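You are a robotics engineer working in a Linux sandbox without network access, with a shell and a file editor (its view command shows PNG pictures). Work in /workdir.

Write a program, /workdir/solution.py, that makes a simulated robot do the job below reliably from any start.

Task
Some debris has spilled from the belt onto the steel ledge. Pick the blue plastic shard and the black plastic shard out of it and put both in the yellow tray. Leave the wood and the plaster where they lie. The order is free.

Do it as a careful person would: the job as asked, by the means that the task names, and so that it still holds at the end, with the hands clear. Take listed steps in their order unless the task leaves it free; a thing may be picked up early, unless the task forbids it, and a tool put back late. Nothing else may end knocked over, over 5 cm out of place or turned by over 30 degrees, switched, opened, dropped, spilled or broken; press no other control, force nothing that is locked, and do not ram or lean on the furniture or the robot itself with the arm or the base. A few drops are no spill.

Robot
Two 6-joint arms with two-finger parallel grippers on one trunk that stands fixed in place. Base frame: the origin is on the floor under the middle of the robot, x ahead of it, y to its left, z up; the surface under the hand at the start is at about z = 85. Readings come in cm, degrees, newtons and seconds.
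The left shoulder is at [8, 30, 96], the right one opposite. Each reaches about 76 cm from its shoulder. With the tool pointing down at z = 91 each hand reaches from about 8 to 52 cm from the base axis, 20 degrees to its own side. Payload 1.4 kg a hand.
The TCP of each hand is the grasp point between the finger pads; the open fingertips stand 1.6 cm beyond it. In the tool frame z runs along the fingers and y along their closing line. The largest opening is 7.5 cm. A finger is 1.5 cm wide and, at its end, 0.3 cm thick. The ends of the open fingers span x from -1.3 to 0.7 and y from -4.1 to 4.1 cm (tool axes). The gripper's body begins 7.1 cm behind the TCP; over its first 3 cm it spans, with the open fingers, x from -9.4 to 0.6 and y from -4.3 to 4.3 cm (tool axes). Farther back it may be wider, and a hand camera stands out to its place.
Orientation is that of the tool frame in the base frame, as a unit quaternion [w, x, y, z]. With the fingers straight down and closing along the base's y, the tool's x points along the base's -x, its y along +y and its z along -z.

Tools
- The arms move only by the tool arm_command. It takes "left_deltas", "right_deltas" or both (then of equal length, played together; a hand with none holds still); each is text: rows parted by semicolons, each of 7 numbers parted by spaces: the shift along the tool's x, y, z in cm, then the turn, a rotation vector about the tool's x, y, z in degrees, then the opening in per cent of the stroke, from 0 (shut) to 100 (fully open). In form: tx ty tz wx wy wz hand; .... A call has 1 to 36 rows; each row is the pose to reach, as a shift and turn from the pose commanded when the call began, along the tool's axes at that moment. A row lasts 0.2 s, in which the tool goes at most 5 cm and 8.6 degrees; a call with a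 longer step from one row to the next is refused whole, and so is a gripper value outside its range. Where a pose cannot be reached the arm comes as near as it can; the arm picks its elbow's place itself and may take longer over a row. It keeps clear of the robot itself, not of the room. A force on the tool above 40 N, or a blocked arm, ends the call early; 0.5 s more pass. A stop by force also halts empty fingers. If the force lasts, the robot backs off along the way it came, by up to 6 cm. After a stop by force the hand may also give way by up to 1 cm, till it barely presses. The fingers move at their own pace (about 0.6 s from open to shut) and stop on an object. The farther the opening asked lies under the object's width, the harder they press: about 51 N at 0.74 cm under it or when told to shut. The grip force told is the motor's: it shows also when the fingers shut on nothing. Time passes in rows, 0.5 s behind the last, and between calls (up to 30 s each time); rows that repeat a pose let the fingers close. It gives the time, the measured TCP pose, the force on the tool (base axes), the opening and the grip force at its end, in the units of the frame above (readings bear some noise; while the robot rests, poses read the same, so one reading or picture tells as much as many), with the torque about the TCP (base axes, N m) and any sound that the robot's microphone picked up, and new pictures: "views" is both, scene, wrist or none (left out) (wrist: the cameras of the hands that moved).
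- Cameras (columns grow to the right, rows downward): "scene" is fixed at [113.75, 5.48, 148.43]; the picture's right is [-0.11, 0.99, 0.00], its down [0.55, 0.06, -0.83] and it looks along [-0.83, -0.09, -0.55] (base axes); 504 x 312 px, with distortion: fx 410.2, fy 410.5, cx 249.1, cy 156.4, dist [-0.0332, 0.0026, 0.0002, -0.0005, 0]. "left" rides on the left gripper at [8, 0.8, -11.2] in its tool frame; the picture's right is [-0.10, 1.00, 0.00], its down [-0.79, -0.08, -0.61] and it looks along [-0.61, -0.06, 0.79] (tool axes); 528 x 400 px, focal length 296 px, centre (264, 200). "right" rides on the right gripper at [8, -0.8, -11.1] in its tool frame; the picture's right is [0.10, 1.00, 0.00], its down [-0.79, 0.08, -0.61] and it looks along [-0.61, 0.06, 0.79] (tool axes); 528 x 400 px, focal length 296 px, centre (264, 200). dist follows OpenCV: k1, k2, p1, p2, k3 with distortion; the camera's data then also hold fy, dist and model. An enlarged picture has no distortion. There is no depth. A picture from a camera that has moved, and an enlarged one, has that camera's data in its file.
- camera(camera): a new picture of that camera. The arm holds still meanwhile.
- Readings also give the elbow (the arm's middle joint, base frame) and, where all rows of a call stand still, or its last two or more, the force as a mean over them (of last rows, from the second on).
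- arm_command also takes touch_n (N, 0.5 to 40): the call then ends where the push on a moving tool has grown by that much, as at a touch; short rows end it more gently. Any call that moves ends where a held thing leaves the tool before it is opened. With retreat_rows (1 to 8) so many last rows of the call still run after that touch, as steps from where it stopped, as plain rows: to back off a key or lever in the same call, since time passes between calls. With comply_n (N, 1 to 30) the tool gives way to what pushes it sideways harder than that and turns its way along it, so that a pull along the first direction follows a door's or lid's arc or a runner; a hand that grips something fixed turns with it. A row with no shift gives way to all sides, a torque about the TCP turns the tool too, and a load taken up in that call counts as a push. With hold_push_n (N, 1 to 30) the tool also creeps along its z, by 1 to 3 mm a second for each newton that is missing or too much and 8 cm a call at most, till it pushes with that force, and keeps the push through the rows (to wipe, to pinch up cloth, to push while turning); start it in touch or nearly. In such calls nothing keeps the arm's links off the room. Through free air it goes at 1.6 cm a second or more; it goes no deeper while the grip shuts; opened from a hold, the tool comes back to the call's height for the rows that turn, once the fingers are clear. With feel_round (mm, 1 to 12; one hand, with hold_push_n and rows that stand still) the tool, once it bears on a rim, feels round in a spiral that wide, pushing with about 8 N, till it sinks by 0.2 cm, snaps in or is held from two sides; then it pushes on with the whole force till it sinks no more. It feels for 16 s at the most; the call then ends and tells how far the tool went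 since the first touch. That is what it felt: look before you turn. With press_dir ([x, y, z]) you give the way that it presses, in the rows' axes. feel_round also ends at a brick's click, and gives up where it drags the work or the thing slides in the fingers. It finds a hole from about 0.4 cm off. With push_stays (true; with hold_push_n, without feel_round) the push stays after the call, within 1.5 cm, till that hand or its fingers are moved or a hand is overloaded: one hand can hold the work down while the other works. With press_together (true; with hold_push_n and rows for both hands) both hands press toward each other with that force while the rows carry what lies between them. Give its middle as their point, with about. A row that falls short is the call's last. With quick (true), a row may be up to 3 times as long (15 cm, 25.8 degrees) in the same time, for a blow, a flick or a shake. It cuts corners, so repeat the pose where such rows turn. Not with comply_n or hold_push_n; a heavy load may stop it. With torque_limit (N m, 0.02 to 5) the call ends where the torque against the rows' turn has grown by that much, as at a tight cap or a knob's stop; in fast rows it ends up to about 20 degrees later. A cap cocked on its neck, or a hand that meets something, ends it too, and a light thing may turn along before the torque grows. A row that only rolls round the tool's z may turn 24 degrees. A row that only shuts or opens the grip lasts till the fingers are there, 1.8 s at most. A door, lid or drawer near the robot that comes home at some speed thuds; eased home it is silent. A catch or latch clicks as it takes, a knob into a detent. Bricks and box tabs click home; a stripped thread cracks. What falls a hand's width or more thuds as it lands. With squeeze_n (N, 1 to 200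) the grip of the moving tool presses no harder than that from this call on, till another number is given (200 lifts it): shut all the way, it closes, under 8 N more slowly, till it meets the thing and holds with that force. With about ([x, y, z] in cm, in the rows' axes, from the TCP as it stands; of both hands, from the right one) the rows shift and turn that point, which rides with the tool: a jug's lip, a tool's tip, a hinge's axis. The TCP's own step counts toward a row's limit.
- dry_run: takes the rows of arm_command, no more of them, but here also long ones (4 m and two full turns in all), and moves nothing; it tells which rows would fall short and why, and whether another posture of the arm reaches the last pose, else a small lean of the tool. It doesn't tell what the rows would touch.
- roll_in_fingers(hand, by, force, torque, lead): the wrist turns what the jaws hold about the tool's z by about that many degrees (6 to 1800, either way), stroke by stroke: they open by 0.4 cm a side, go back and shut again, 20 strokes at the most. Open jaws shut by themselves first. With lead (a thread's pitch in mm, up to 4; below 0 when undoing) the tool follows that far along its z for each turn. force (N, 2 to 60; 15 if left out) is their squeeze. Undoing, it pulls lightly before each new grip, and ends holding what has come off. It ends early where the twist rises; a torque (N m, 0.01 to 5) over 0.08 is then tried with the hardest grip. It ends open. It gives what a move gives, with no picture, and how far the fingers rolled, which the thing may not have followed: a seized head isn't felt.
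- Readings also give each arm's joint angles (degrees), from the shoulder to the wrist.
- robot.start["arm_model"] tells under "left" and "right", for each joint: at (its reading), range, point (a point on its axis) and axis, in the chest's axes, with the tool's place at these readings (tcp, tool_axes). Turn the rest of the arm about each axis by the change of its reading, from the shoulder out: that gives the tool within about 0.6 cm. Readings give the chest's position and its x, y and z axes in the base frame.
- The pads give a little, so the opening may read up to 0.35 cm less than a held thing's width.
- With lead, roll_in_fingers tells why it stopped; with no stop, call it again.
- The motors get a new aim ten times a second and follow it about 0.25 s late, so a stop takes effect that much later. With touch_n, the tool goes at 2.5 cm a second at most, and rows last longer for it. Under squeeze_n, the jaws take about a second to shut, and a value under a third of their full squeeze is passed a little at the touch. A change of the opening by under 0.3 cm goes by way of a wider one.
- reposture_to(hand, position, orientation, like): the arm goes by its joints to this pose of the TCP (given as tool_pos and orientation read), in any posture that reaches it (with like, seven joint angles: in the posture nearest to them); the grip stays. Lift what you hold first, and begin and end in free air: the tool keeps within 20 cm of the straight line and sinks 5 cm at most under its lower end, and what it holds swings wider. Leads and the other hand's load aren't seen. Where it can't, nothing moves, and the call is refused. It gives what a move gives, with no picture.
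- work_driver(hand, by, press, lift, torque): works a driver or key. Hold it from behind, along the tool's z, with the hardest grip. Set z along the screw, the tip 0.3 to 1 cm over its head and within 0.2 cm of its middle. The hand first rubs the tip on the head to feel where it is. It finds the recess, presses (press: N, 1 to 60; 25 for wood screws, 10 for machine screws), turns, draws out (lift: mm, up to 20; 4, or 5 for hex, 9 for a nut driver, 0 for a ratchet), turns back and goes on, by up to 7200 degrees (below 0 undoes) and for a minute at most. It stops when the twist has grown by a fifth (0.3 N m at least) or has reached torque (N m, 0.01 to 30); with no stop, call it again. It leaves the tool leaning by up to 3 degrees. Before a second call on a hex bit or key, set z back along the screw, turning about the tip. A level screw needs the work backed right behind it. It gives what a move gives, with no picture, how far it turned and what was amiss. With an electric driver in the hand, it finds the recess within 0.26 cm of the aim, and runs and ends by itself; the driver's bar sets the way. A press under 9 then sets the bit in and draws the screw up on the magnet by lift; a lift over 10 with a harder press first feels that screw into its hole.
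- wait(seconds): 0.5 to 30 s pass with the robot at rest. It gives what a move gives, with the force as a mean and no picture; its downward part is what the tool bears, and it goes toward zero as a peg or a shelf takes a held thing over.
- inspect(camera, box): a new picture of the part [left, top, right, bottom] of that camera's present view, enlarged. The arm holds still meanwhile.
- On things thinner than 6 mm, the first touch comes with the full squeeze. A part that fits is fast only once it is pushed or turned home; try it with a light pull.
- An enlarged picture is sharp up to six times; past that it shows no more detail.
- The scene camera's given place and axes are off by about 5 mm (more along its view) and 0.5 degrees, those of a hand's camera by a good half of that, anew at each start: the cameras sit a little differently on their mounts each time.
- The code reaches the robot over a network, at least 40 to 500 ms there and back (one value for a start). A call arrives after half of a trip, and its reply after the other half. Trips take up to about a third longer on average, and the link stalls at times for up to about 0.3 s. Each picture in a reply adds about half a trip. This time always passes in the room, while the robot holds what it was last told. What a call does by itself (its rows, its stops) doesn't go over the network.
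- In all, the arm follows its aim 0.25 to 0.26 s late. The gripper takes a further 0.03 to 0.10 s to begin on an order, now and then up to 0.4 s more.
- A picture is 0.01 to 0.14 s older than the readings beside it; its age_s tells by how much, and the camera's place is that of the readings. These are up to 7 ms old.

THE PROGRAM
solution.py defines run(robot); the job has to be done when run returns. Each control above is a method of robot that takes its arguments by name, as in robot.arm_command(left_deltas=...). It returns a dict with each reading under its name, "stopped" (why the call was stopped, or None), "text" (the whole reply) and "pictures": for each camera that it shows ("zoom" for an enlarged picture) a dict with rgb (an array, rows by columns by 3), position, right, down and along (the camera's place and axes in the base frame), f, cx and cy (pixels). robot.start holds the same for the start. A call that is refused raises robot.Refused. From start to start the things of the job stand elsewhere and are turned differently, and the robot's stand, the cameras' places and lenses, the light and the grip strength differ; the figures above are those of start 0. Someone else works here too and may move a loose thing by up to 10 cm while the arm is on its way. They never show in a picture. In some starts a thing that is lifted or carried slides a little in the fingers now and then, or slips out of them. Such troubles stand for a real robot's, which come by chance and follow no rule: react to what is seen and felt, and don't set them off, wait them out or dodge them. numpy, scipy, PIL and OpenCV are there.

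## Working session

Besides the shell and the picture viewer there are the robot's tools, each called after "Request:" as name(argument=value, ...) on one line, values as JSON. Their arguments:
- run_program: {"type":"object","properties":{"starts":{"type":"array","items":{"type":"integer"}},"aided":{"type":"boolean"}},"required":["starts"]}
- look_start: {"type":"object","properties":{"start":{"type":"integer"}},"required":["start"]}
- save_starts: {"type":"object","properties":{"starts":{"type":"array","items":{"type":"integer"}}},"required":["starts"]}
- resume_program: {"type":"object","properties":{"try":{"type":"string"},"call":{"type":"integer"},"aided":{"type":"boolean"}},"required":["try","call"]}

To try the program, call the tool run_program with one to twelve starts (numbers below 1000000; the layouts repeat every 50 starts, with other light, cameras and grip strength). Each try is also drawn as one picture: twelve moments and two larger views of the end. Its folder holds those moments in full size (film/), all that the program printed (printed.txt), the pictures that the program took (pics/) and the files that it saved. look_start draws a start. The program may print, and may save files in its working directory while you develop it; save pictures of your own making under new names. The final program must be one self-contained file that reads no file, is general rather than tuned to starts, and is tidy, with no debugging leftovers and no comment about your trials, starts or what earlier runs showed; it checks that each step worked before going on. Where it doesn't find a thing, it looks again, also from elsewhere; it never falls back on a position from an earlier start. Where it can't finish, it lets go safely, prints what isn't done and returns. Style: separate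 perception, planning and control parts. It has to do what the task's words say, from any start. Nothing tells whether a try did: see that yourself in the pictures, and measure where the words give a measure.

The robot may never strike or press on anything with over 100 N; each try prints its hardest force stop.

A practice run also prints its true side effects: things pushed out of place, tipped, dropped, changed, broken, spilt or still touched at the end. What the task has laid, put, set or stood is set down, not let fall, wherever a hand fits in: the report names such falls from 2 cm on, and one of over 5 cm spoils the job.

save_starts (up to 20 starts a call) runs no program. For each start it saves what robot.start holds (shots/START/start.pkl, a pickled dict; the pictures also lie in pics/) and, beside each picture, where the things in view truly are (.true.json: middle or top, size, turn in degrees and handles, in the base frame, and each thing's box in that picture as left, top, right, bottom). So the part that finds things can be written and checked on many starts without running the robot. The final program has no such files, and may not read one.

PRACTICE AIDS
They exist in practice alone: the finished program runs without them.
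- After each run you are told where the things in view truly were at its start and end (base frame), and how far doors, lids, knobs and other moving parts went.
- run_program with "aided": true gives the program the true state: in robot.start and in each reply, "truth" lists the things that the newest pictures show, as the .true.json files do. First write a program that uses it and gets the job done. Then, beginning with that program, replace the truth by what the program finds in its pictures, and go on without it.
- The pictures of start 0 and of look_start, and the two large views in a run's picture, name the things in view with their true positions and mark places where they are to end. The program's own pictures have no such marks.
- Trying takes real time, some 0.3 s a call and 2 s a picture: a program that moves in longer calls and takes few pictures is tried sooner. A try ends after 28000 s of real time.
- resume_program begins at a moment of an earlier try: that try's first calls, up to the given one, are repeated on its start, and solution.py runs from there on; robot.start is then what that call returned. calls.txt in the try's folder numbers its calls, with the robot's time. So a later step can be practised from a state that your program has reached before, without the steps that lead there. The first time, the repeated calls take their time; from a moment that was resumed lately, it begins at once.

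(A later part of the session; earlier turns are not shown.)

Request:
run_program(starts=[51,52,53,54,106,107,59,61,62,113,64,69], aided=true)

```text
start 51: the program ran to its end; ended at 239 s after 109 calls; force stops 0; side effects: none; picture: runs/018_start51/film.png
truly, at the start (base frame, cm): plastic shard middle [45.3, 30.6, 85.1], turned -178.0 degrees; plastic tray middle [44.0, 11.7, 88.7], turned 173.0 degrees; plastic shard middle [45.7, -26.7, 85.4], turned -47.0 degrees; chipboard chip middle [40.0, -25.8, 85.4], turned -90.0 degrees; pine splinter middle [43.3, 30.9, 85.5], turned 175.0 degrees; plywood chip middle [54.0, -28.9, 85.6], turned -90.0 degrees; small plasterboard piece middle [54.0, 44.0, 85.4], turned -90.0 degrees; pine stick middle [39.0, 41.0, 85.4], turned -50.0 degrees; pine splinter middle [70.7, 27.8, 85.3], turned -48.0 degrees; pine splinter middle [71.2, 33.8, 85.2], turned -66.0 degrees; pine splinter middle [75.4, 38.0, 85.2], turned -38.0 degrees; pine splinter middle [69.9, 50.7, 85.2], turned -90.0 degrees; pine splinter middle [76.1, 47.7, 85.3], turned -95.0 degrees; weathered splinter middle [72.0, -34.3, 86.5], turned -117.0 degrees; weathered splinter middle [82.2, 34.2, 85.3], turned -42.0 degrees; plastic trim piece middle [83.2, 28.8, 86.8], turned -30.0 degrees
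truly, at the end (base frame, cm): plastic shard middle [37.4, 14.9, 85.5], turned 157.0 degrees; plastic tray middle [44.0, 11.7, 88.7], turned 173.0 degrees; plastic shard middle [32.4, 8.1, 85.8], turned -2.0 degrees; pine stick middle [39.0, 41.0, 85.4], turned -50.0 degrees; pine splinter middle [41.8, 33.2, 85.2], turned 177.0 degrees; chipboard chip middle [40.0, -25.8, 85.4], turned -90.0 degrees; small plasterboard piece middle [54.0, 44.0, 85.4], turned -90.0 degrees; plywood chip middle [54.0, -28.9, 85.6], turned -90.0 degrees; chipboard chip middle [69.8, -48.8, 86.8], turned -130.0 degrees; pine splinter middle [69.9, 50.7, 85.2], turned -90.0 degrees; weathered splinter middle [72.0, -34.3, 86.5], turned -117.0 degrees
the black shard lies in the tray
the blue shard lies in the tray

start 52: the program ran to its end; ended at 371 s after 155 calls; force stops 0; side effects: none; picture: runs/018_start52/film.png
truly, at the start (base frame, cm): plastic shard middle [51.7, 30.7, 85.1], turned 7.0 degrees; plastic tray middle [44.9, 7.4, 88.7], turned 92.0 degrees; plastic shard middle [49.0, -21.5, 85.4], turned 156.0 degrees; chipboard chip middle [40.0, -20.8, 85.4], turned -90.0 degrees; pine stick middle [39.0, 46.0, 85.4], turned -50.0 degrees; plywood chip middle [54.0, -23.9, 85.6], turned -90.0 degrees; small plasterboard piece middle [54.0, 49.0, 85.4], turned -90.0 degrees; weathered splinter middle [72.0, -29.3, 86.5], turned -117.0 degrees; chipboard chip middle [69.8, -43.8, 86.8], turned -130.0 degrees; pine splinter middle [72.6, -40.5, 86.8], turned -103.0 degrees; pine splinter middle [53.8, 30.6, 85.5], turned 0.0 degrees; weathered splinter middle [70.7, -47.1, 89.2], turned -127.0 degrees; chipboard piece middle [74.7, -28.3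, 85.6], turned -66.0 degrees; pine splinter middle [75.8, -30.5, 86.5], turned -127.0 degrees; plaster lump middle [74.6, -19.9, 85.4], turned -155.0 degrees; weathered offcut middle [76.5, -39.5, 85.7], turned -154.0 degrees
truly, at the end (base frame, cm): plastic shard middle [64.6, 26.9, 85.1], turned -15.0 degrees; plastic tray middle [44.9, 7.4, 88.7], turned 92.0 degrees; plastic shard middle [39.1, -1.6, 85.8], turned -166.0 degrees; pine splinter middle [55.7, 33.9, 85.2], turned -1.0 degrees; pine splinter middle [71.0, 25.1, 85.3], turned -38.0 degrees; pine splinter middle [70.7, 32.8, 85.3], turned -48.0 degrees; pine splinter middle [71.2, 38.8, 85.2], turned -66.0 degrees; plaster lump middle [72.4, 9.2, 85.6], turned -47.0 degrees; pine splinter middle [75.4, 43.0, 85.2], turned -38.0 degrees; plastic trim piece middle [84.0, 26.6, 86.3], turned -14.0 degrees; plastic trim piece middle [83.2, 33.8, 86.8], turned -30.0 degrees; pine lath middle [83.8, 31.6, 85.6], turned -28.0 degrees; small plasterboard piece middle [54.0, 49.0, 85.4], turned -90.0 degrees; weathered splinter middle [82.2, 39.2, 85.3], turned -42.0 degrees; plastic trim piece middle [82.5, 42.1, 85.2], turned -76.0 degrees; chipboard chip middle [40.0, -20.8, 85.4], turned -90.0 degrees
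blue shard: the fingers hold nothing
blue shard: a move was stopped: stopped in row 3 (left hand): the held thing left the tool; the commanded pose is now the measured one
left hand: the fingers hold nothing
blue shard: a move was stopped: stopped in row 3 (left hand): the held thing left the tool; the commanded pose is now the measured one
left hand: the fingers hold nothing
blue shard: a move was stopped: stopped in row 3 (left hand): the held thing left the tool; the commanded pose is now the measured one
left hand: the fingers hold nothing
blue shard: there is no way to get at it
blue shard: there is no way to get at it
Traceback (most recent call last):
  File "solution.py", line 1540, in attempt
    step(*arguments)
    ~~~~^^^^^^^^^^^^
  File "solution.py", line 1567, in advance
    raise Setback("there is no way to get at it")
<run_path>.Setback: there is no way to get at it

During handling of the above exception, another exception occurred:

Traceback (most recent call last):
  File "solution.py", line 1820, in run
    try: _run(_Proxy(robot))
         ~~~~^^^^^^^^^^^^^^^
  File "solution.py", line 1773, in run
    Job(robot).run()
    ~~~~~~~~~~~~~~^^
  File "solution.py", line 1529, in run
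    self.attempt(f"{kind.colour} shard", self.advance, kind)
    ~~~~~~~~~~~~^^^^^^^^^^^^^^^^^^^^^^^^^^^^^^^^^^^^^^^^^^^^
  File "solution.py", line 1543, in attempt
    self.free_hands()
    ~~~~~~~~~~~~~~~^^
  File "solution.py", line 1816, in _fh
    if s.bad > 5: raise RuntimeError('dev: too many setbacks')
                  ^^^^^^^^^^^^^^^^^^^^^^^^^^^^^^^^^^^^^^^^^^^^
RuntimeError: dev: too many setbacks

start 53: the program ran to its end; ended at 344 s after 137 calls; force stops 0; side effects: none; picture: runs/018_start53/film.png
truly, at the start (base frame, cm): plastic shard middle [41.8, 24.4, 85.1], turned 103.0 degrees; plastic tray middle [43.5, 1.1, 88.7], turned -174.0 degrees; plastic shard middle [38.9, -25.1, 85.4], turned 131.0 degrees; chipboard chip middle [40.0, -30.8, 85.4], turned -90.0 degrees; pine splinter middle [41.8, 26.5, 85.5], turned 96.0 degrees; pine stick middle [39.0, 36.0, 85.4], turned -50.0 degrees; plywood chip middle [54.0, -33.9, 85.6], turned -90.0 degrees; small plasterboard piece middle [54.0, 39.0, 85.4], turned -90.0 degrees; pine splinter middle [70.7, 22.8, 85.3], turned -48.0 degrees; weathered splinter middle [72.0, -39.3, 86.5], turned -117.0 degrees; pine splinter middle [69.9, 45.7, 85.2], turned -90.0 degrees; weathered offcut middle [73.9, -21.8, 85.7], turned -136.0 degrees; pine splinter middle [75.4, 33.0, 85.2], turned -38.0 degrees; pine splinter middle [75.8, -25.2, 86.7], turned -158.0 degrees; chipboard piece middle [74.7, -38.3, 85.6], turned -66.0 degrees; pine splinter middle [75.8, -40.5, 86.5], turned -127.0 degrees
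truly, at the end (base frame, cm): plastic shard middle [45.3, 3.6, 85.5], turned 152.0 degrees; plastic tray middle [43.5, 1.1, 88.7], turned -174.0 degrees; plastic shard middle [37.6, -1.9, 85.8], turned -133.0 degrees; pine stick middle [39.0, 36.0, 85.4], turned -50.0 degrees; chipboard chip middle [40.0, -30.8, 85.4], turned -90.0 degrees; pine splinter middle [43.8, 28.5, 85.2], turned 96.0 degrees; small plasterboard piece middle [54.0, 39.0, 85.4], turned -90.0 degrees; plywood chip middle [54.0, -33.9, 85.6], turned -90.0 degrees; emergency stop middle [40.0, 76.5, 94.1], slid to 0.0 (shut 0.0, open 0.8); pine splinter middle [69.9, 45.7, 85.2], turned -90.0 degrees; chipboard chip middle [69.8, -53.8, 86.8], turned -130.0 degrees; weathered splinter middle [72.0, -39.3, 86.5], turned -117.0 degrees; weathered splinter middle [70.7, -57.1, 89.2], turned -127.0 degrees; pine splinter middle [72.6, -50.5, 86.8], turned -103.0 degrees
truly, parts that move: emergency stop slides from 0 (shut) to 8 (open) mm: 0 at the start, 0 to 0 on the way, 0 at the end
blue shard: a pose is out of reach
the black shard lies in the tray
the blue shard lies in the tray

start 54: the program ran to its end; ended at 251 s after 100 calls; force stops 0; side effects: none; picture: runs/018_start54/film.png
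truly, at the start (base frame, cm): plastic shard middle [49.1, 27.1, 85.1], turned 99.0 degrees; plastic tray middle [47.0, 5.0, 88.7], turned -90.0 degrees; plastic shard middle [47.8, -20.5, 85.4], turned -120.0 degrees; chipboard chip middle [40.0, -25.8, 85.4], turned -90.0 degrees; pine splinter middle [49.1, 29.2, 85.5], turned 92.0 degrees; pine stick middle [39.0, 41.0, 85.4], turned -50.0 degrees; plywood chip middle [54.0, -28.9, 85.6], turned -90.0 degrees; small plasterboard piece middle [54.0, 44.0, 85.4], turned -90.0 degrees; pine splinter middle [70.7, 27.8, 85.3], turned -48.0 degrees; pine splinter middle [71.2, 33.8, 85.2], turned -66.0 degrees; weathered splinter middle [72.0, -34.3, 86.5], turned -117.0 degrees; pine splinter middle [70.8, 20.0, 85.3], turned -34.0 degrees; chipboard chip middle [69.8, -48.8, 86.8], turned -130.0 degrees; plaster lump middle [74.6, -24.9, 85.4], turned -155.0 degrees; chipboard piece middle [74.7, -33.3, 85.6], turned -66.0 degrees; pine splinter middle [72.6, -45.5, 86.8], turned -103.0 degrees
truly, at the end (base frame, cm): plastic shard middle [49.3, 12.2, 85.5], turned -105.0 degrees; plastic tray middle [46.9, 5.1, 88.7], turned -90.0 degrees; plastic shard middle [45.0, 4.0, 85.8], turned -106.0 degrees; pine stick middle [39.0, 41.0, 85.4], turned -50.0 degrees; chipboard chip middle [40.0, -25.8, 85.4], turned -90.0 degrees; pine splinter middle [50.7, 31.9, 85.2], turned 87.0 degrees; small plasterboard piece middle [54.0, 44.0, 85.4], turned -90.0 degrees; plywood chip middle [54.0, -28.9, 85.6], turned -90.0 degrees; chipboard chip middle [69.8, -48.8, 86.8], turned -130.0 degrees; weathered splinter middle [70.7, -52.1, 89.2], turned -127.0 degrees; pine splinter middle [69.9, 50.7, 85.2], turned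 -90.0 degrees; pine splinter middle [71.2, 33.8, 85.2], turned -66.0 degrees; pine splinter middle [72.6, -45.5, 86.8], turned -103.0 degrees; weathered splinter middle [72.0, -34.3, 86.5], turned -117.0 degrees; pine splinter middle [70.7, 27.8, 85.3], turned -48.0 degrees
the black shard lies in the tray
the blue shard lies in the tray

start 106: the program ran to its end; ended at 221 s after 101 calls; force stops 0; side effects: none; picture: runs/018_start106/film.png
truly, at the start (base frame, cm): plastic shard middle [40.7, 34.0, 85.1], turned 167.0 degrees; plastic tray middle [49.1, 4.5, 88.7], turned 80.0 degrees; plastic shard middle [53.0, -19.0, 85.4], turned -25.0 degrees; pine splinter middle [38.8, 34.8, 85.5], turned 160.0 degrees; chipboard chip middle [45.0, -20.8, 85.4], turned -90.0 degrees; pine stick middle [44.0, 46.0, 85.4], turned -50.0 degrees; plywood chip middle [59.0, -23.9, 85.6], turned -90.0 degrees; small plasterboard piece middle [59.0, 49.0, 85.4], turned -90.0 degrees; pine splinter middle [75.7, 32.8, 85.3], turned -48.0 degrees; weathered splinter middle [77.0, -29.3, 86.5], turned -117.0 degrees; pine splinter middle [76.2, 38.8, 85.2], turned -66.0 degrees; chipboard chip middle [74.8, -43.8, 86.8], turned -130.0 degrees; chipboard piece middle [79.7, -28.3, 85.6], turned -66.0 degrees; pine splinter middle [80.4, 43.0, 85.2], turned -38.0 degrees; weathered offcut middle [81.5, -39.5, 85.7], turned -154.0 degrees; weathered offcut middle [78.9, -11.8, 85.7], turned -136.0 degrees
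truly, at the end (base frame, cm): plastic shard middle [46.5, 13.3, 85.5], turned 135.0 degrees; plastic tray middle [49.0, 4.4, 88.7], turned 81.0 degrees; plastic shard middle [45.4, -2.6, 85.8], turned 38.0 degrees; pine splinter middle [38.2, 37.3, 85.2], turned 156.0 degrees; pine stick middle [44.0, 46.0, 85.4], turned -50.0 degrees; chipboard chip middle [45.0, -20.8, 85.4], turned -90.0 degrees; small plasterboard piece middle [59.0, 49.0, 85.4], turned -90.0 degrees; plywood chip middle [59.0, -23.9, 85.6], turned -90.0 degrees
the black shard lies in the tray
the blue shard lies in the tray

start 107: the program ran to its end; ended at 477 s after 167 calls; force stops 0; side effects: chip batten was pushed out of place; picture: runs/018_start107/film.png
truly, at the start (base frame, cm): plastic shard middle [53.1, 31.5, 85.1], turned 31.0 degrees; plastic tray middle [44.2, 4.8, 88.7], turned 91.0 degrees; plastic shard middle [38.4, -17.9, 85.4], turned -85.0 degrees; chipboard chip middle [40.0, -25.8, 85.4], turned -90.0 degrees; plywood chip middle [54.0, -28.9, 85.6], turned -90.0 degrees; pine stick middle [39.0, 41.0, 85.4], turned -50.0 degrees; small plasterboard piece middle [54.0, 44.0, 85.4], turned -90.0 degrees; weathered splinter middle [72.0, -34.3, 86.5], turned -117.0 degrees; pine splinter middle [55.1, 32.3, 85.5], turned 24.0 degrees; chipboard piece middle [74.7, -33.3, 85.6], turned -66.0 degrees; weathered offcut middle [73.9, -16.8, 85.7], turned -136.0 degrees; weathered offcut middle [76.5, -44.5, 85.7], turned -154.0 degrees; pine block middle [76.7, -45.3, 88.6], turned -114.0 degrees; plaster lump middle [75.1, -10.0, 86.9], turned -149.0 degrees; pine splinter middle [69.9, 50.7, 85.2], turned -90.0 degrees; pine stick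 middle [82.0, -34.5, 88.5], turned -132.0 degrees
truly, at the end (base frame, cm): plastic shard middle [65.7, 38.7, 85.1], turned 36.0 degrees; plastic tray middle [44.2, 4.8, 88.7], turned 91.0 degrees; plastic shard middle [42.1, -4.4, 85.8], turned 39.0 degrees; pine splinter middle [62.1, 31.4, 85.2], turned 22.0 degrees; small plasterboard piece middle [54.0, 44.0, 85.4], turned -90.0 degrees; pine splinter middle [71.2, 33.8, 85.2], turned -66.0 degrees; pine splinter middle [75.4, 38.0, 85.2], turned -38.0 degrees; pine splinter middle [70.7, 27.8, 85.3], turned -48.0 degrees; pine splinter middle [69.9, 50.7, 85.2], turned -90.0 degrees; pine splinter middle [76.1, 47.7, 85.3], turned -95.0 degrees; chipboard chip middle [80.5, 43.7, 85.3], turned -62.0 degrees; chipboard chip middle [80.2, 48.1, 85.2], turned -52.0 degrees; weathered splinter middle [82.2, 34.2, 85.3], turned -42.0 degrees; plaster lump middle [76.2, 53.9, 85.6], turned -39.0 degrees; pine splinter middle [70.8, 20.0, 85.3], turned -34.0 degrees; plastic trim piece middle [82.5, 37.1, 85.2], turned -76.0 degrees
blue shard: the fingers hold nothing
blue shard: it is not to be seen
blue shard: it is not to be seen
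blue shard: it is not to be seen
blue shard: it is not to be seen
blue shard: it is not to be seen
Traceback (most recent call last):
  File "solution.py", line 1540, in attempt
    step(*arguments)
    ~~~~^^^^^^^^^^^^
  File "solution.py", line 1556, in advance
    arm, shard = self.locate(kind)
                 ~~~~~~~~~~~^^^^^^
  File "solution.py", line 1668, in locate
    raise Setback("it is not to be seen")
<run_path>.Setback: it is not to be seen

During handling of the above exception, another exception occurred:

Traceback (most recent call last):
  File "solution.py", line 1820, in run
    try: _run(_Proxy(robot))
         ~~~~^^^^^^^^^^^^^^^
  File "solution.py", line 1773, in run
    Job(robot).run()
    ~~~~~~~~~~~~~~^^
  File "solution.py", line 1529, in run
    self.attempt(f"{kind.colour} shard", self.advance, kind)
    ~~~~~~~~~~~~^^^^^^^^^^^^^^^^^^^^^^^^^^^^^^^^^^^^^^^^^^^^
  File "solution.py", line 1543, in attempt
    self.free_hands()
    ~~~~~~~~~~~~~~~^^
  File "solution.py", line 1816, in _fh
    if s.bad > 5: raise RuntimeError('dev: too many setbacks')
                  ^^^^^^^^^^^^^^^^^^^^^^^^^^^^^^^^^^^^^^^^^^^^
RuntimeError: dev: too many setbacks

start 59: the program ran to its end; ended at 480 s after 168 calls; force stops 7, the hardest at 40 N; side effects: none; picture: runs/018_start59/film.png
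truly, at the start (base frame, cm): plastic shard middle [54.1, 19.4, 85.1], turned 45.0 degrees; plastic tray middle [46.3, -3.7, 88.7], turned -87.0 degrees; plastic shard middle [51.6, -31.2, 85.4], turned -81.0 degrees; pine stick middle [39.0, 31.0, 85.4], turned -50.0 degrees; chipboard chip middle [40.0, -35.8, 85.4], turned -90.0 degrees; small plasterboard piece middle [54.0, 34.0, 85.4], turned -90.0 degrees; plywood chip middle [54.0, -38.9, 85.6], turned -90.0 degrees; pine splinter middle [55.8, 20.6, 85.5], turned 38.0 degrees; weathered offcut middle [73.9, -26.8, 85.7], turned -136.0 degrees; plaster lump middle [74.1, -26.0, 86.9], turned -62.0 degrees; weathered splinter middle [72.0, -44.3, 86.5], turned -117.0 degrees; plaster lump middle [74.6, -34.9, 85.4], turned -155.0 degrees; pine splinter middle [75.8, -30.2, 86.7], turned -158.0 degrees; plaster lump middle [75.1, -20.0, 86.9], turned -149.0 degrees; pine splinter middle [70.8, 10.0, 85.3], turned -34.0 degrees; chipboard piece middle [74.7, -43.3, 85.6], turned -66.0 degrees
truly, at the end (base frame, cm): plastic shard middle [43.5, 4.1, 85.5], turned -64.0 degrees; plastic tray middle [46.0, -3.7, 88.7], turned -86.0 degrees; plastic shard middle [44.3, -10.7, 85.8], turned 30.0 degrees; chipboard chip middle [40.0, -35.8, 85.4], turned -90.0 degrees; pine stick middle [39.0, 31.0, 85.4], turned -50.0 degrees; plywood chip middle [54.0, -38.9, 85.6], turned -90.0 degrees; small plasterboard piece middle [54.0, 34.0, 85.4], turned -90.0 degrees; pine splinter middle [55.8, 19.3, 85.2], turned 36.0 degrees; pine splinter middle [69.9, 40.7, 85.2], turned -90.0 degrees; weathered splinter middle [72.0, -44.3, 86.5], turned -117.0 degrees; chipboard chip middle [69.8, -58.8, 86.8], turned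 -130.0 degrees
blue shard: a move was stopped: stopped in row 8 (left hand): the force on the tool passed its limit at 40 N (the readings are from after the stop); the commanded pose is now the measured one
blue shard: a move was stopped: stopped in row 7 (left hand): the force on the tool passed its limit at 40 N (the readings are from after the stop); the commanded pose is now the measured one
blue shard: a move was stopped: stopped in row 2 (left hand): the force on the tool passed its limit at 40 N (the readings are from after the stop); the commanded pose is now the measured one
left hand: a move was stopped: stopped in row 4 (left hand): the force on the tool passed its limit at 40 N (the readings are from after the stop); the commanded pose is now the measured one
blue shard: a move was stopped: stopped in row 3 (left hand): the force on the tool passed its limit at 40 N (the readings are from after the stop); the commanded pose is now the measured one
left hand: a move was stopped: stopped in row 5 (left hand): the force on the tool passed its limit at 40 N (the readings are from after the stop); the commanded pose is now the measured one
blue shard: a move was stopped: stopped in row 8 (left hand): the force on the tool passed its limit at 40 N (the readings are from after the stop); the commanded pose is now the measured one
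the black shard lies in the tray
the blue shard lies in the tray

start 61: the program ran to its end; ended at 234 s after 102 calls; force stops 0; side effects: none; picture: runs/018_start61/film.png
truly, at the start (base frame, cm): plastic shard middle [42.8, 24.5, 85.1], turned 56.0 degrees; plastic tray middle [45.0, -7.5, 88.7], turned -99.0 degrees; plastic shard middle [45.1, -31.8, 85.4], turned -32.0 degrees; pine splinter middle [44.2, 26.0, 85.5], turned 49.0 degrees; pine stick middle [39.0, 36.0, 85.4], turned -50.0 degrees; chipboard chip middle [40.0, -30.8, 85.4], turned -90.0 degrees; small plasterboard piece middle [54.0, 39.0, 85.4], turned -90.0 degrees; plywood chip middle [54.0, -33.9, 85.6], turned -90.0 degrees; pine splinter middle [69.9, 45.7, 85.2], turned -90.0 degrees; plaster lump middle [76.2, 48.9, 85.6], turned -39.0 degrees; weathered splinter middle [73.7, 54.5, 85.3], turned -63.0 degrees; weathered offcut middle [73.9, -21.8, 85.7], turned -136.0 degrees; plaster lump middle [72.4, -0.8, 85.6], turned -47.0 degrees
truly, at the end (base frame, cm): plastic shard middle [42.4, 1.7, 85.5], turned -93.0 degrees; plastic tray middle [45.0, -7.5, 88.7], turned -99.0 degrees; plastic shard middle [41.8, -13.6, 85.8], turned 29.0 degrees; pine stick middle [39.0, 36.0, 85.4], turned -50.0 degrees; chipboard chip middle [40.0, -30.8, 85.4], turned -90.0 degrees; pine splinter middle [47.2, 26.1, 85.2], turned 49.0 degrees; small plasterboard piece middle [54.0, 39.0, 85.4], turned -90.0 degrees; plywood chip middle [54.0, -33.9, 85.6], turned -90.0 degrees; weathered splinter middle [70.7, -57.1, 89.2], turned -127.0 degrees; weathered splinter middle [72.0, -39.3, 86.5], turned -117.0 degrees
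the black shard lies in the tray
the blue shard lies in the tray

start 62: the program ran to its end; ended at 323 s after 134 calls; force stops 0; side effects: none; picture: runs/018_start62/film.png
truly, at the start (base frame, cm): plastic shard middle [54.4, 21.4, 85.1], turned -167.0 degrees; plastic tray middle [50.0, 0.5, 88.7], turned 89.0 degrees; plastic shard middle [59.8, -34.9, 85.4], turned -136.0 degrees; pine stick middle [49.0, 31.0, 85.4], turned -50.0 degrees; chipboard chip middle [50.0, -35.8, 85.4], turned -90.0 degrees; pine splinter middle [52.3, 21.3, 85.5], turned -174.0 degrees; small plasterboard piece middle [64.0, 34.0, 85.4], turned -90.0 degrees; plywood chip middle [64.0, -38.9, 85.6], turned -90.0 degrees
truly, at the end (base frame, cm): plastic shard middle [44.9, 10.9, 85.5], turned 123.0 degrees; plastic tray middle [50.0, 0.5, 88.7], turned 89.0 degrees; plastic shard middle [47.8, 0.9, 85.8], turned -111.0 degrees; chipboard chip middle [50.0, -35.8, 85.4], turned -90.0 degrees; pine stick middle [49.0, 31.0, 85.4], turned -50.0 degrees; pine splinter middle [52.5, 21.8, 85.2], turned -175.0 degrees; plywood chip middle [64.0, -38.9, 85.6], turned -90.0 degrees; small plasterboard piece middle [64.0, 34.0, 85.4], turned -90.0 degrees
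the black shard lies in the tray
the blue shard lies in the tray

start 113: the program ran to its end; ended at 234 s after 111 calls; force stops 0; side effects: none; picture: runs/018_start113/film.png
truly, at the start (base frame, cm): plastic shard middle [53.9, 36.5, 85.1], turned -52.0 degrees; plastic tray middle [44.1, 11.1, 88.7], turned -81.0 degrees; plastic shard middle [54.4, -15.8, 85.4], turned 180.0 degrees; chipboard chip middle [40.0, -20.8, 85.4], turned -90.0 degrees; plywood chip middle [54.0, -23.9, 85.6], turned -90.0 degrees; pine stick middle [39.0, 46.0, 85.4], turned -50.0 degrees; small plasterboard piece middle [54.0, 49.0, 85.4], turned -90.0 degrees; weathered splinter middle [72.0, -29.3, 86.5], turned -117.0 degrees; chipboard chip middle [69.8, -43.8, 86.8], turned -130.0 degrees; pine splinter middle [72.6, -40.5, 86.8], turned -103.0 degrees; pine splinter middle [54.8, 34.6, 85.5], turned -60.0 degrees; weathered splinter middle [70.7, -47.1, 89.2], turned -127.0 degrees; chipboard piece middle [74.7, -28.3, 85.6], turned -66.0 degrees; pine splinter middle [75.8, -30.5, 86.5], turned -127.0 degrees; plaster lump middle [74.6, -19.9, 85.4], turned -155.0 degrees; weathered offcut middle [76.5, -39.5, 85.7], turned -154.0 degrees
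truly, at the end (base frame, cm): plastic shard middle [40.3, 17.7, 85.5], turned 166.0 degrees; plastic tray middle [44.1, 11.1, 88.7], turned -81.0 degrees; plastic shard middle [41.2, 2.1, 85.8], turned -165.0 degrees; pine stick middle [39.0, 46.0, 85.4], turned -50.0 degrees; small plasterboard piece middle [54.0, 49.0, 85.4], turned -90.0 degrees; chipboard chip middle [40.0, -20.8, 85.4], turned -90.0 degrees; pine splinter middle [58.2, 35.6, 85.2], turned -62.0 degrees; plywood chip middle [54.0, -23.9, 85.6], turned -90.0 degrees; chipboard chip middle [69.8, -43.8, 86.8], turned -130.0 degrees; weathered splinter middle [70.7, -47.1, 89.2], turned -127.0 degrees; pine splinter middle [71.2, 38.8, 85.2], turned -66.0 degrees; pine splinter middle [70.7, 32.8, 85.3], turned -48.0 degrees; pine splinter middle [72.6, -40.5, 86.8], turned -103.0 degrees; pine splinter middle [69.9, 55.7, 85.2], turned -90.0 degrees; weathered splinter middle [72.0, -29.3, 86.5], turned -117.0 degrees; pine splinter middle [72.2, -57.2, 86.7], turned -3.0 degrees
the black shard lies in the tray
the blue shard lies in the tray

start 64: the program ran to its end; ended at 242 s after 113 calls; force stops 0; side effects: none; picture: runs/018_start64/film.png
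truly, at the start (base frame, cm): plastic shard middle [52.4, 38.9, 85.1], turned 139.0 degrees; plastic tray middle [43.0, 11.8, 88.7], turned -84.0 degrees; plastic shard middle [44.6, -10.7, 85.4], turned 116.0 degrees; chipboard chip middle [40.0, -20.8, 85.4], turned -90.0 degrees; plywood chip middle [54.0, -23.9, 85.6], turned -90.0 degrees; pine stick middle [39.0, 46.0, 85.4], turned -50.0 degrees; small plasterboard piece middle [54.0, 49.0, 85.4], turned -90.0 degrees; pine splinter middle [51.1, 40.5, 85.5], turned 132.0 degrees; weathered offcut middle [73.9, -11.8, 85.7], turned -136.0 degrees; plaster lump middle [74.1, -11.0, 86.9], turned -62.0 degrees; pine offcut middle [77.1, -48.5, 85.7], turned -146.0 degrees; pine splinter middle [72.2, -57.2, 86.7], turned -3.0 degrees; plaster lump middle [75.1, -5.0, 86.9], turned -149.0 degrees; pine splinter middle [69.9, 55.7, 85.2], turned -90.0 degrees
truly, at the end (base frame, cm): plastic shard middle [40.3, 17.9, 85.5], turned 163.0 degrees; plastic tray middle [43.0, 11.5, 88.7], turned -84.0 degrees; plastic shard middle [39.4, 3.2, 85.8], turned -102.0 degrees; pine stick middle [39.0, 46.0, 85.4], turned -50.0 degrees; pine splinter middle [50.3, 43.8, 85.2], turned 130.0 degrees; small plasterboard piece middle [54.0, 49.0, 85.4], turned -90.0 degrees; chipboard chip middle [40.0, -20.8, 85.4], turned -90.0 degrees; plywood chip middle [54.0, -23.9, 85.6], turned -90.0 degrees; chipboard chip middle [69.8, -43.8, 86.8], turned -130.0 degrees; pine splinter middle [72.6, -40.5, 86.8], turned -103.0 degrees; pine splinter middle [71.2, 38.8, 85.2], turned -66.0 degrees; pine splinter middle [70.7, 32.8, 85.3], turned -48.0 degrees; pine splinter middle [69.9, 55.7, 85.2], turned -90.0 degrees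; pine splinter middle [72.2, -57.2, 86.7], turned -3.0 degrees
the black shard lies in the tray
the blue shard lies in the tray

start 69: the program ran to its end; ended at 254 s after 100 calls; force stops 0; side effects: none; picture: runs/018_start69/film.png
truly, at the start (base frame, cm): plastic shard middle [46.3, 30.0, 85.1], turned -81.0 degrees; plastic tray middle [44.5, 11.4, 88.7], turned -179.0 degrees; plastic shard middle [49.2, -15.6, 85.4], turned -116.0 degrees; chipboard chip middle [40.0, -25.8, 85.4], turned -90.0 degrees; plywood chip middle [54.0, -28.9, 85.6], turned -90.0 degrees; pine stick middle [39.0, 41.0, 85.4], turned -50.0 degrees; small plasterboard piece middle [54.0, 44.0, 85.4], turned -90.0 degrees; weathered splinter middle [72.0, -34.3, 86.5], turned -117.0 degrees; chipboard chip middle [69.8, -48.8, 86.8], turned -130.0 degrees; chipboard piece middle [74.7, -33.3, 85.6], turned -66.0 degrees; weathered offcut middle [73.9, -16.8, 85.7], turned -136.0 degrees; pine splinter middle [72.6, -45.5, 86.8], turned -103.0 degrees; weathered offcut middle [76.5, -44.5, 85.7], turned -154.0 degrees; pine block middle [76.7, -45.3, 88.6], turned -114.0 degrees; pine stick middle [82.0, -34.5, 88.5], turned -132.0 degrees; pine splinter middle [69.9, 50.7, 85.2], turned -90.0 degrees
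truly, at the end (base frame, cm): plastic shard middle [41.6, 13.4, 85.5], turned 159.0 degrees; plastic tray middle [44.5, 11.4, 88.7], turned -179.0 degrees; pine stick middle [39.0, 41.0, 85.4], turned -50.0 degrees; chipboard chip middle [40.0, -25.8, 85.4], turned -90.0 degrees; pine splinter middle [43.6, 27.3, 85.2], turned -90.0 degrees; small plasterboard piece middle [54.0, 44.0, 85.4], turned -90.0 degrees; plywood chip middle [54.0, -28.9, 85.6], turned -90.0 degrees; pine splinter middle [69.9, 50.7, 85.2], turned -90.0 degrees; weathered splinter middle [72.0, -34.3, 86.5], turned -117.0 degrees
truly, parts that move: emergency stop slides from 0 (shut) to 8 (open) mm: 0 at the start, 0 to 0 on the way, 0 at the end
the black shard lies in the tray
the blue shard lies in the tray
```

```bash
cd /workdir; python3 dev/sum.py 018 | sed 's/; the commanded pose is now the measured one//g; s/(the readings are from after the stop)//g' | cut -c1-700; python3 dev/rl.py 018_start52 66 155 | grep -v "rest<" | cut -c1-200 | head -70
```

```text
018_start106 SS |17 r black y-24p8c4...w1.6w1.6w1.6w1.6 |49 l wood y-0p-0c1...w1.4 |69 l blue y-6p-0c4...w4.7w3.4w3.1w3.1 W2.7/0 calls 101 cpu 40 wood 2.6cm -4deg tray 0.1cm 1deg
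018_start107 SS |17 r black y-90p-0c1...w2.4w1.6w1.6w1.6 |47 l wood y35p16c6...w1.4 |64 l blue y30p8c2...w0.0w0.0w0.0w0.0 [80: blue shard: the fingers hold nothing] [87: blue shard: it is not to be seen]SS [107: blue shard: it is not to be seen]SS [127: blue shard: it is not to be seen]SS [147: blue shard: it is not to be seen]SS [167: blue shard: it is not to be seen] [167: ^^^^^^^^
  File "solution.py", line 1543, in attempt
    self.free_hands()
    ~~~~~~~~~~~~~~~^^
  File "solution.py", line 1816, in _fh
    if s.bad > 5: raise RuntimeError('dev: too many setbacks')
                  ^^^^^^^^^^^^^^^^^^^^^^^^^^^^^^^^^^^^^^^^^^^^
RuntimeError: dev: too many setbacks
] calls 167 cpu 106 wood 7.1cm -2deg tray 0.0cm 0deg
018_start113 SS |17 r black y-6p16c2...w1.6w1.6w1.6w1.6 |51 l wood y-40p8c3....w1.4 |76 l blue y120p-0c2...w3.9w3.3w3.3w3.3 W3.6/0 calls 111 cpu 37 wood 3.5cm -2deg tray 0.0cm 0deg
018_start51 SS |17 r black y-48p-0c1...w2.1w1.6w1.6w1.6 |49 l wood y20p-0c2....w1.4 |76 l blue y-6p-0c2...w4.5w3.3w3.3w3.3 W2.7/0 calls 109 cpu 35 wood 2.7cm 2deg tray 0.0cm 0deg
018_start52 SS |17 r black y-24p-0c0...w1.6w1.6w1.6w1.6 |48 l wood y20p8c7...w1.4 |69 l blue y-0p8c4...w4.2w2.5w0.0w0.0 [84: blue shard: the fingers hold nothing] |92 l blue y-18p16c16...w3.0w3.0w3.0w3.0STOP@107 [107: blue shard: a move was stopped: stopped in row 3 (left hand): the held thing left the tool] [108: left hand: the fingers hold nothing] |113 l blue y-24p16c18...w3.0w3.0w2.9w2.9STOP@128 [128: blue shard: a move was stopped: stopped in row 3 (left hand): the held thing left the tool] [129: left hand: the fingers hold nothing] |134 l blue y-24p16c23...w2.9w1.9STOP@146 [146: blue shard: a move was stopped: stopped in row 3 (left hand): the held thing left the tool] [147: left hand:
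  File "solution.py", line 1543, in attempt
    self.free_hands()
    ~~~~~~~~~~~~~~~^^
  File "solution.py", line 1816, in _fh
    if s.bad > 5: raise RuntimeError('dev: too many setbacks')
                  ^^^^^^^^^^^^^^^^^^^^^^^^^^^^^^^^^^^^^^^^^^^^
RuntimeError: dev: too many setbacks
] calls 155 cpu 80 wood 3.8cm -1deg tray 0.0cm 0deg
018_start53 SS |17 r black y-54p-0c1...w2.2w1.9w1.6w1.6 |47 l wood y-65p-0c3...w1.4 |66 l blue y96p-0c2...w3.4w3.3w3.3w3.3 [87: blue shard: a pose is out of reach] |105 l blue y-84p8c3...w5.0w3.7w3.3w3.3 W2.9/0 calls 137 cpu 47 wood 2.8cm 0deg tray 0.0cm 0deg
018_start54 SS |17 r black y54p16c3...w3.3w2.1w1.6w1.6 |48 l wood y110p-0c6...w1.4 |66 l blue y90p-10c5...w3.9w3.5w3.5w3.4 W2.8/-6 calls 100 cpu 37 wood 3.1cm -5deg tray 0.1cm 0deg
018_start59 SS |17 r black y-84p-0c1...w2.5w2.2w1.6w1.6 |51 l wood y55p8c4.STOP@54 [54: blue shard: a move was stopped: stopped in row 8 (left hand): the force on the tool passed its limit at 40 N ] |57 l slide y105p-10c10... |71 l wood y55p8c3...w1.4STOP@89 [89: blue shard: a move was stopped: stopped in row 7 (left hand): the force on the tool passed its limit at 40 N ]STOP@90 [90: blue shard: a move was stopped: stopped in row 2 (left hand): the force on the tool passed its limit at 40 N ]STOP@91 [91: left hand: a move was stopped: stopped in row 4 (left hand): the force on the tool passed its limit at 40 N ]STOP@92 [92: blue shard: a move was stopped: stopped in row 3 (left hand): the fo
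018_start61 SS |17 r black y-36p-0c0...w2.3w1.6w1.6w1.6 |48 l wood y70p-0c3...w1.4 |68 l blue y54p-0c1...w3.9w3.3w3.3w3.3 W3.6/0 calls 102 cpu 36 wood 3.0cm 0deg tray 0.0cm 0deg
018_start62 SS |17 r black y42p24c4...w1.6w1.6w1.6w1.6 |49 l slide y105p-10c14... |64 l slide y60p-0c7... |80 l wood y30p-10c8...w1.4 |101 l blue y18p-0c6...w4.8w3.5w3.2w3.2 W0.7/0 calls 134 cpu 63 wood 0.5cm -1deg tray 0.0cm 0deg
018_start64 SS |17 r black y-66p-0c1...w1.6w1.6w1.6w1.6 |51 l wood y-25p8c4....w1.4 |78 l blue y-42p8c2...w3.4w3.4w3.4w3.3 W3.4/0 calls 113 cpu 39 wood 3.4cm -2deg tray 0.3cm 0deg
018_start69 SS |17 r black y60p8c1...w1.6w1.6w1.6w1.6 |48 l wood y110p-10c4...w1.4 |68 l blue y96p-0c1...w4.2w3.2w3.3w3.3 W2.9/0 calls 100 cpu 36 wood 2.8cm -2deg tray 0.0cm 0deg
66 166s glide<shift<lift l tip [54.95 33.42 88.26] lag [-0.27  0.08 -0.85] [-0.   1.  -0.2] w 2.26 F -2.0    blue[51.7, 30.7, 85.1]7 tray[44.9, 7.4, 88.7]92 black[39.1, -1.6, 85.8]-166 wood[55.7, 33.9
67 168s follow<go<look_from l tip [51.03 31.15 92.72] lag [-0.11  0.35 -0.68] [0.3 1.  0.6] w 0.48 F -2.4   
   study blue (array([51.35, 30.75]), array([7.5, 3.3]), 1.1, False)
   GRASP [51.05 30.69 85.  ] y-0p8 op 5.1  cost 4.5 state [44.9  7.5 92.4 -2.2 -3.4 -3.7  0.1  0.   0.1 -0.7  1.2  0.6  0.2  0.2  0. ]
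70 174s follow<go<home_in l tip [51.01 30.93 88.3 ] lag [-0.04  0.25 -0.2 ] [0.3 0.2 0.3] w 5.07 F 0.2   
   refind (array([-0.25,  0.11]), 0.4)
72 179s glide<hop l tip [50.77 30.85 86.74] lag [-0.06  0.29 -0.26] [ 0.2  0.6 -0.2] w 5.07 F 0.5   
   refind (array([0.01, 0.04]), 0.0)
74 182s glide<shift<lower l tip [50.8  30.8  85.68] lag [-0.02  0.24  0.02] [ 0.2  0.2 -0.2] w 5.07 F 0.1   
75 183s glide<shift<lower l tip [50.91 30.82 85.55] lag [0.08 0.26 0.24] [ 0.2  0.  -0.1] w 5.07 F 1.1   
76 184s glide<shift<lower l tip [50.83 30.78 85.2 ] lag [0.   0.22 0.24] [ 0.2  0.1 -0.1] w 5.05 F 1.2   
77 186s glide<shift<lower l tip [50.82 30.79 85.19] lag [-0.01  0.23  0.58] [ 0.2  0.  -0.1] w 5.05 F 2.9   
78 187s glide<shift<lower l tip [50.83 30.8  85.18] lag [0.   0.24 0.92] [ 0.2  0.  -0.1] w 5.05 F 3.8   
   refind (array([-0.23, -0.01]), -0.1)
80 190s glide<shift<put_in_tray l tip [50.82 30.8  85.14] lag [-0.01  0.24  1.58] [ 0.1 -0.1 -0.2] w 5.05 F 6.8   
81 196s set_fingers<grip l tip [50.85 30.72 85.11] lag [0.02 0.16 1.55] [-0.1 -0.6 -0.2] w 4.25 F 5.9   
82 198s set_fingers<grip l tip [50.93 30.63 85.12] lag [0.11 0.07 1.56] [-0.1 -0.8 -0.2] w 2.51 F 3.7    blue[59.3, 29.4, 85.1]-5
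83 199s set_fingers<grip l tip [51.12 30.65 85.11] lag [0.29 0.09 1.56] [-0.1 -1.4 -0.1] w 0.0 F 7.1   
84 201s set_fingers<grip l tip [51.12 30.63 85.1 ] lag [0.29 0.07 1.54] [-0.1 -1.3 -0.1] w 0.0 F 4.6   
   ('print', 'blue shard: the fingers hold nothing')
85 203s glide<shift<lift l tip [50.65 30.64 88.84] lag [-0.17  0.09 -0.26] [-0.   0.3 -0.3] w 0.0 F -0.5   
86 206s follow<go<look_from l tip [51.01 30.75 93.5 ] lag [-0.19  0.    0.1 ] [-0.1  0.1 -0.3] w 0.59 F 0.4   
88 210s follow<go<look_from l tip [55.02 29.74 92.58] lag [-0.09  0.15 -0.61] [ 0.   0.8 -0.4] w 0.59 F 1.6   
90 214s follow<go<look_from l tip [57.29 29.7  93.39] lag [0.   0.13 0.2 ] [ 0.  -0.2 -0.1] w 0.59 F 1.1   
   study blue (array([59.02, 29.56]), array([7.7, 3.4]), 2.1, False)
   GRASP [57.13 29.87 85.  ] y-18p16 op 5.0  cost 16.0 state [44.9  7.4 92.3 -2.2 -3.3 -3.8  0.1  0.   0.2 -0.7  1.2  0.7  0.2  0.1  0. ]
93 224s follow<go<home_in l tip [56.92 29.85 88.27] lag [-0.16 -0.02 -0.22] [0.  0.6 0.1] w 4.96 F -0.8   
   refind (array([-0.,  0.]), 0.0)
95 229s glide<hop l tip [57.21 30.1  86.29] lag [-0.12  0.21 -0.72] [ 0.1  1.  -0.1] w 4.96 F -1.1   
   refind (array([-0.1 , -0.23]), -0.2)
97 234s glide<hop l tip [57.08 29.62 86.47] lag [-0.09  0.18 -0.54] [0.1 0.8 0. ] w 4.96 F -0.6   
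98 235s glide<shift<lower l tip [57.02 29.59 85.45] lag [-0.15  0.15 -0.49] [0.1 0.8 0. ] w 4.96 F 0.0   
99 237s glide<shift<lower l tip [57.08 29.6  85.29] lag [-0.08  0.16 -0.3 ] [-0.   0.8 -0. ] w 4.96 F 0.8   
100 238s glide<shift<lower l tip [57.09 29.61 85.27] lag [-0.09  0.17  0.03] [0.1 0.4 0. ] w 4.96 F 2.6   
   refind (array([-0.33,  0.16]), 0.2)
102 241s glide<shift<put_in_tray l tip [57.08 29.6  85.24] lag [-0.09  0.17  0.7 ] [ 0.1 -0.  -0.1] w 4.96 F 4.3   
103 244s set_fingers<grip l tip [57.2 29.7 85.3] lag [0.03 0.26 0.75] [ 0.3 -0.4  0. ] w 3.05 F 3.0    blue[59.5, 29.4, 85.2]-10 tilt2
104 245s set_fingers<grip l tip [57.21 29.7  85.31] lag [0.04 0.26 0.76] [ 0.3 -0.4  0. ] w 3.05 F 3.1   
105 247s set_fingers<grip l tip [57.21 29.7  85.31] lag [0.04 0.26 0.76] [ 0.3 -0.4  0. ] w 3.05 F 3.4   
106 248s set_fingers<grip l tip [57.22 29.69 85.33] lag [0.05 0.25 0.78] [ 0.3 -0.4  0. ] w 2.97 F 2.9   
107 249s glide<shift<lift l tip [57.18 29.72 85.83] lag [ 0.01  0.28 -3.5 ] [ 0.3 -0.4  0. ] w 1.85 F 1.5 stopped in row 3 (left hand): the held thing left the tool; the commanded pose is now the meas
   ('print', 'blue shard: a move was stopped: stopped in row 3 (left hand): the held thing left the tool; the commanded pose is now the measured one')
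108 253s follow<go<free_hands l tip [56.92 29.71 88.84] lag [-0.15  0.09  0.08] [0.1 0.2 0. ] w 0.0 F -0.9   
   ('print', 'left hand: the fingers hold nothing')
109 256s follow<go<look_from l tip [55.41 29.71 92.35] lag [-0.01 -0.01 -0.84] [-0.2  1.  -0.6] w 0.62 F -0.4   
111 260s follow<go<look_from l tip [55.82 29.75 95.76] lag [-0.01  0.08  0.16] [-0.6 -0.2 -0.1] w 0.62 F 1.4   
   study blue (array([59.32, 29.66]), array([7.6, 3.4]), 2.3, False)
   GRASP [56.96 30.33 85.  ] y-24p16 op 4.9  cost 17.8 state [45.   7.4 92.3 -2.1 -3.1 -3.9  0.1  0.   0.2 -0.7  1.2  0.7  0.3  0.1  0. ]
114 271s follow<go<home_in l tip [56.99 30.35 88.98] lag [0.03 0.03 0.48] [ 0.1 -0.6  0.1] w 4.86 F 0.2   
   refind (array([-0.18,  0.05]), 0.4)
116 276s glide<hop l tip [56.76 30.6  86.81] lag [ 0.04  0.27 -0.18] [0.1 0.  0. ] w 4.86 F 1.5   
   refind (array([-0.03, -0.27]), -0.3)
118 281s glide<hop l tip [56.63 30.06 86.66] lag [-0.06  0.21 -0.34] [-0.   0.8 -0.3] w 4.86 F -0.1   
119 283s glide<shift<lower l tip [56.55 30.03 85.23] lag [-0.13  0.18 -0.5 ] [ 0.   1.  -0.4] w 4.86 F 1.8   
120 284s glide<shift<lower l tip [56.55 30.02 85.22] lag [-0.14  0.17 -0.16] [-0.   0.8 -0.3] w 4.86 F 1.7   
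121 285s glide<shift<lower l tip [56.54 30.03 85.19] lag [-0.15  0.19  0.16] [ 0.1  0.6 -0.3] w 4.86 F 3.2   
   refind (array([-0.26,  0.13]), 0.1)
123 288s glide<shift<put_in_tray l tip [56.56 30.03 85.15] lag [-0.15  0.19  0.81] [ 0.1  0.1 -0.2] w 4.86 F 4.2   
124 290s set_fingers<grip l tip [56.62 29.98 85.17] lag [-0.1   0.15  0.83] [ 0.1 -0.3 -0. ] w 2.96 F 1.6    blue[59.6, 29.1, 85.2]-15 tilt1
125 292s set_fingers<grip l tip [56.64 29.98 85.19] lag [-0.09  0.15  0.84] [-0.  -0.4 -0.1] w 2.95 F 2.5    blue[59.6, 29.1, 85.2]-16 tilt1
126 294s set_fingers<grip l tip [56.64 29.99 85.19] lag [-0.09  0.16  0.84] [ 0.1 -0.4  0.1] w 2.92 F 3.8   
127 296s set_fingers<grip l tip [56.65 30.01 85.21] lag [-0.08  0.18  0.86] [ 0.1 -0.4  0.1] w 2.89 F 3.7    blue[59.6, 29.1, 85.2]-17 tilt2
128 297s glide<shift<lift l tip [56.62 29.99 85.6 ] lag [-0.1   0.16 -3.61] [ 0.1 -0.3  0.1] w 1.71 F -0.3 stopped in row 3 (left hand): the held thing left the tool; the commanded pose is now the mea
   ('print', 'blue shard: a move was stopped: stopped in row 3 (left hand): the held thing left the tool; the commanded pose is now the measured one')
129 301s follow<go<free_hands l tip [56.64 30.04 88.85] lag [0.09 0.02 0.15] [ 0.  -0.4  0.1] w 0.02 F 2.0   
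   ('print', 'left hand: the fingers hold nothing')
130 304s follow<go<look_from l tip [54.81 29.93 92.41] lag [-0.05 -0.06 -0.78] [-0.3  0.8 -0.8] w 0.61 F 0.4   
132 309s follow<go<look_from l tip [56.09 29.33 95.95] lag [0.09 0.01 0.34] [-0.4 -0.5 -0.5] w 0.61 F 0.1   
   study blue (array([59.47, 29.34]), array([7.6, 3.4]), 2.2, False)
   GRASP [57.19 30.19 85.  ] y-24p16 op 4.8  cost 23.0 state [45.   7.3 92.3 -2.1 -3.1 -4.   0.1  0.   0.2 -0.7  1.2  0.7  0.2  0.1  0. ]
```

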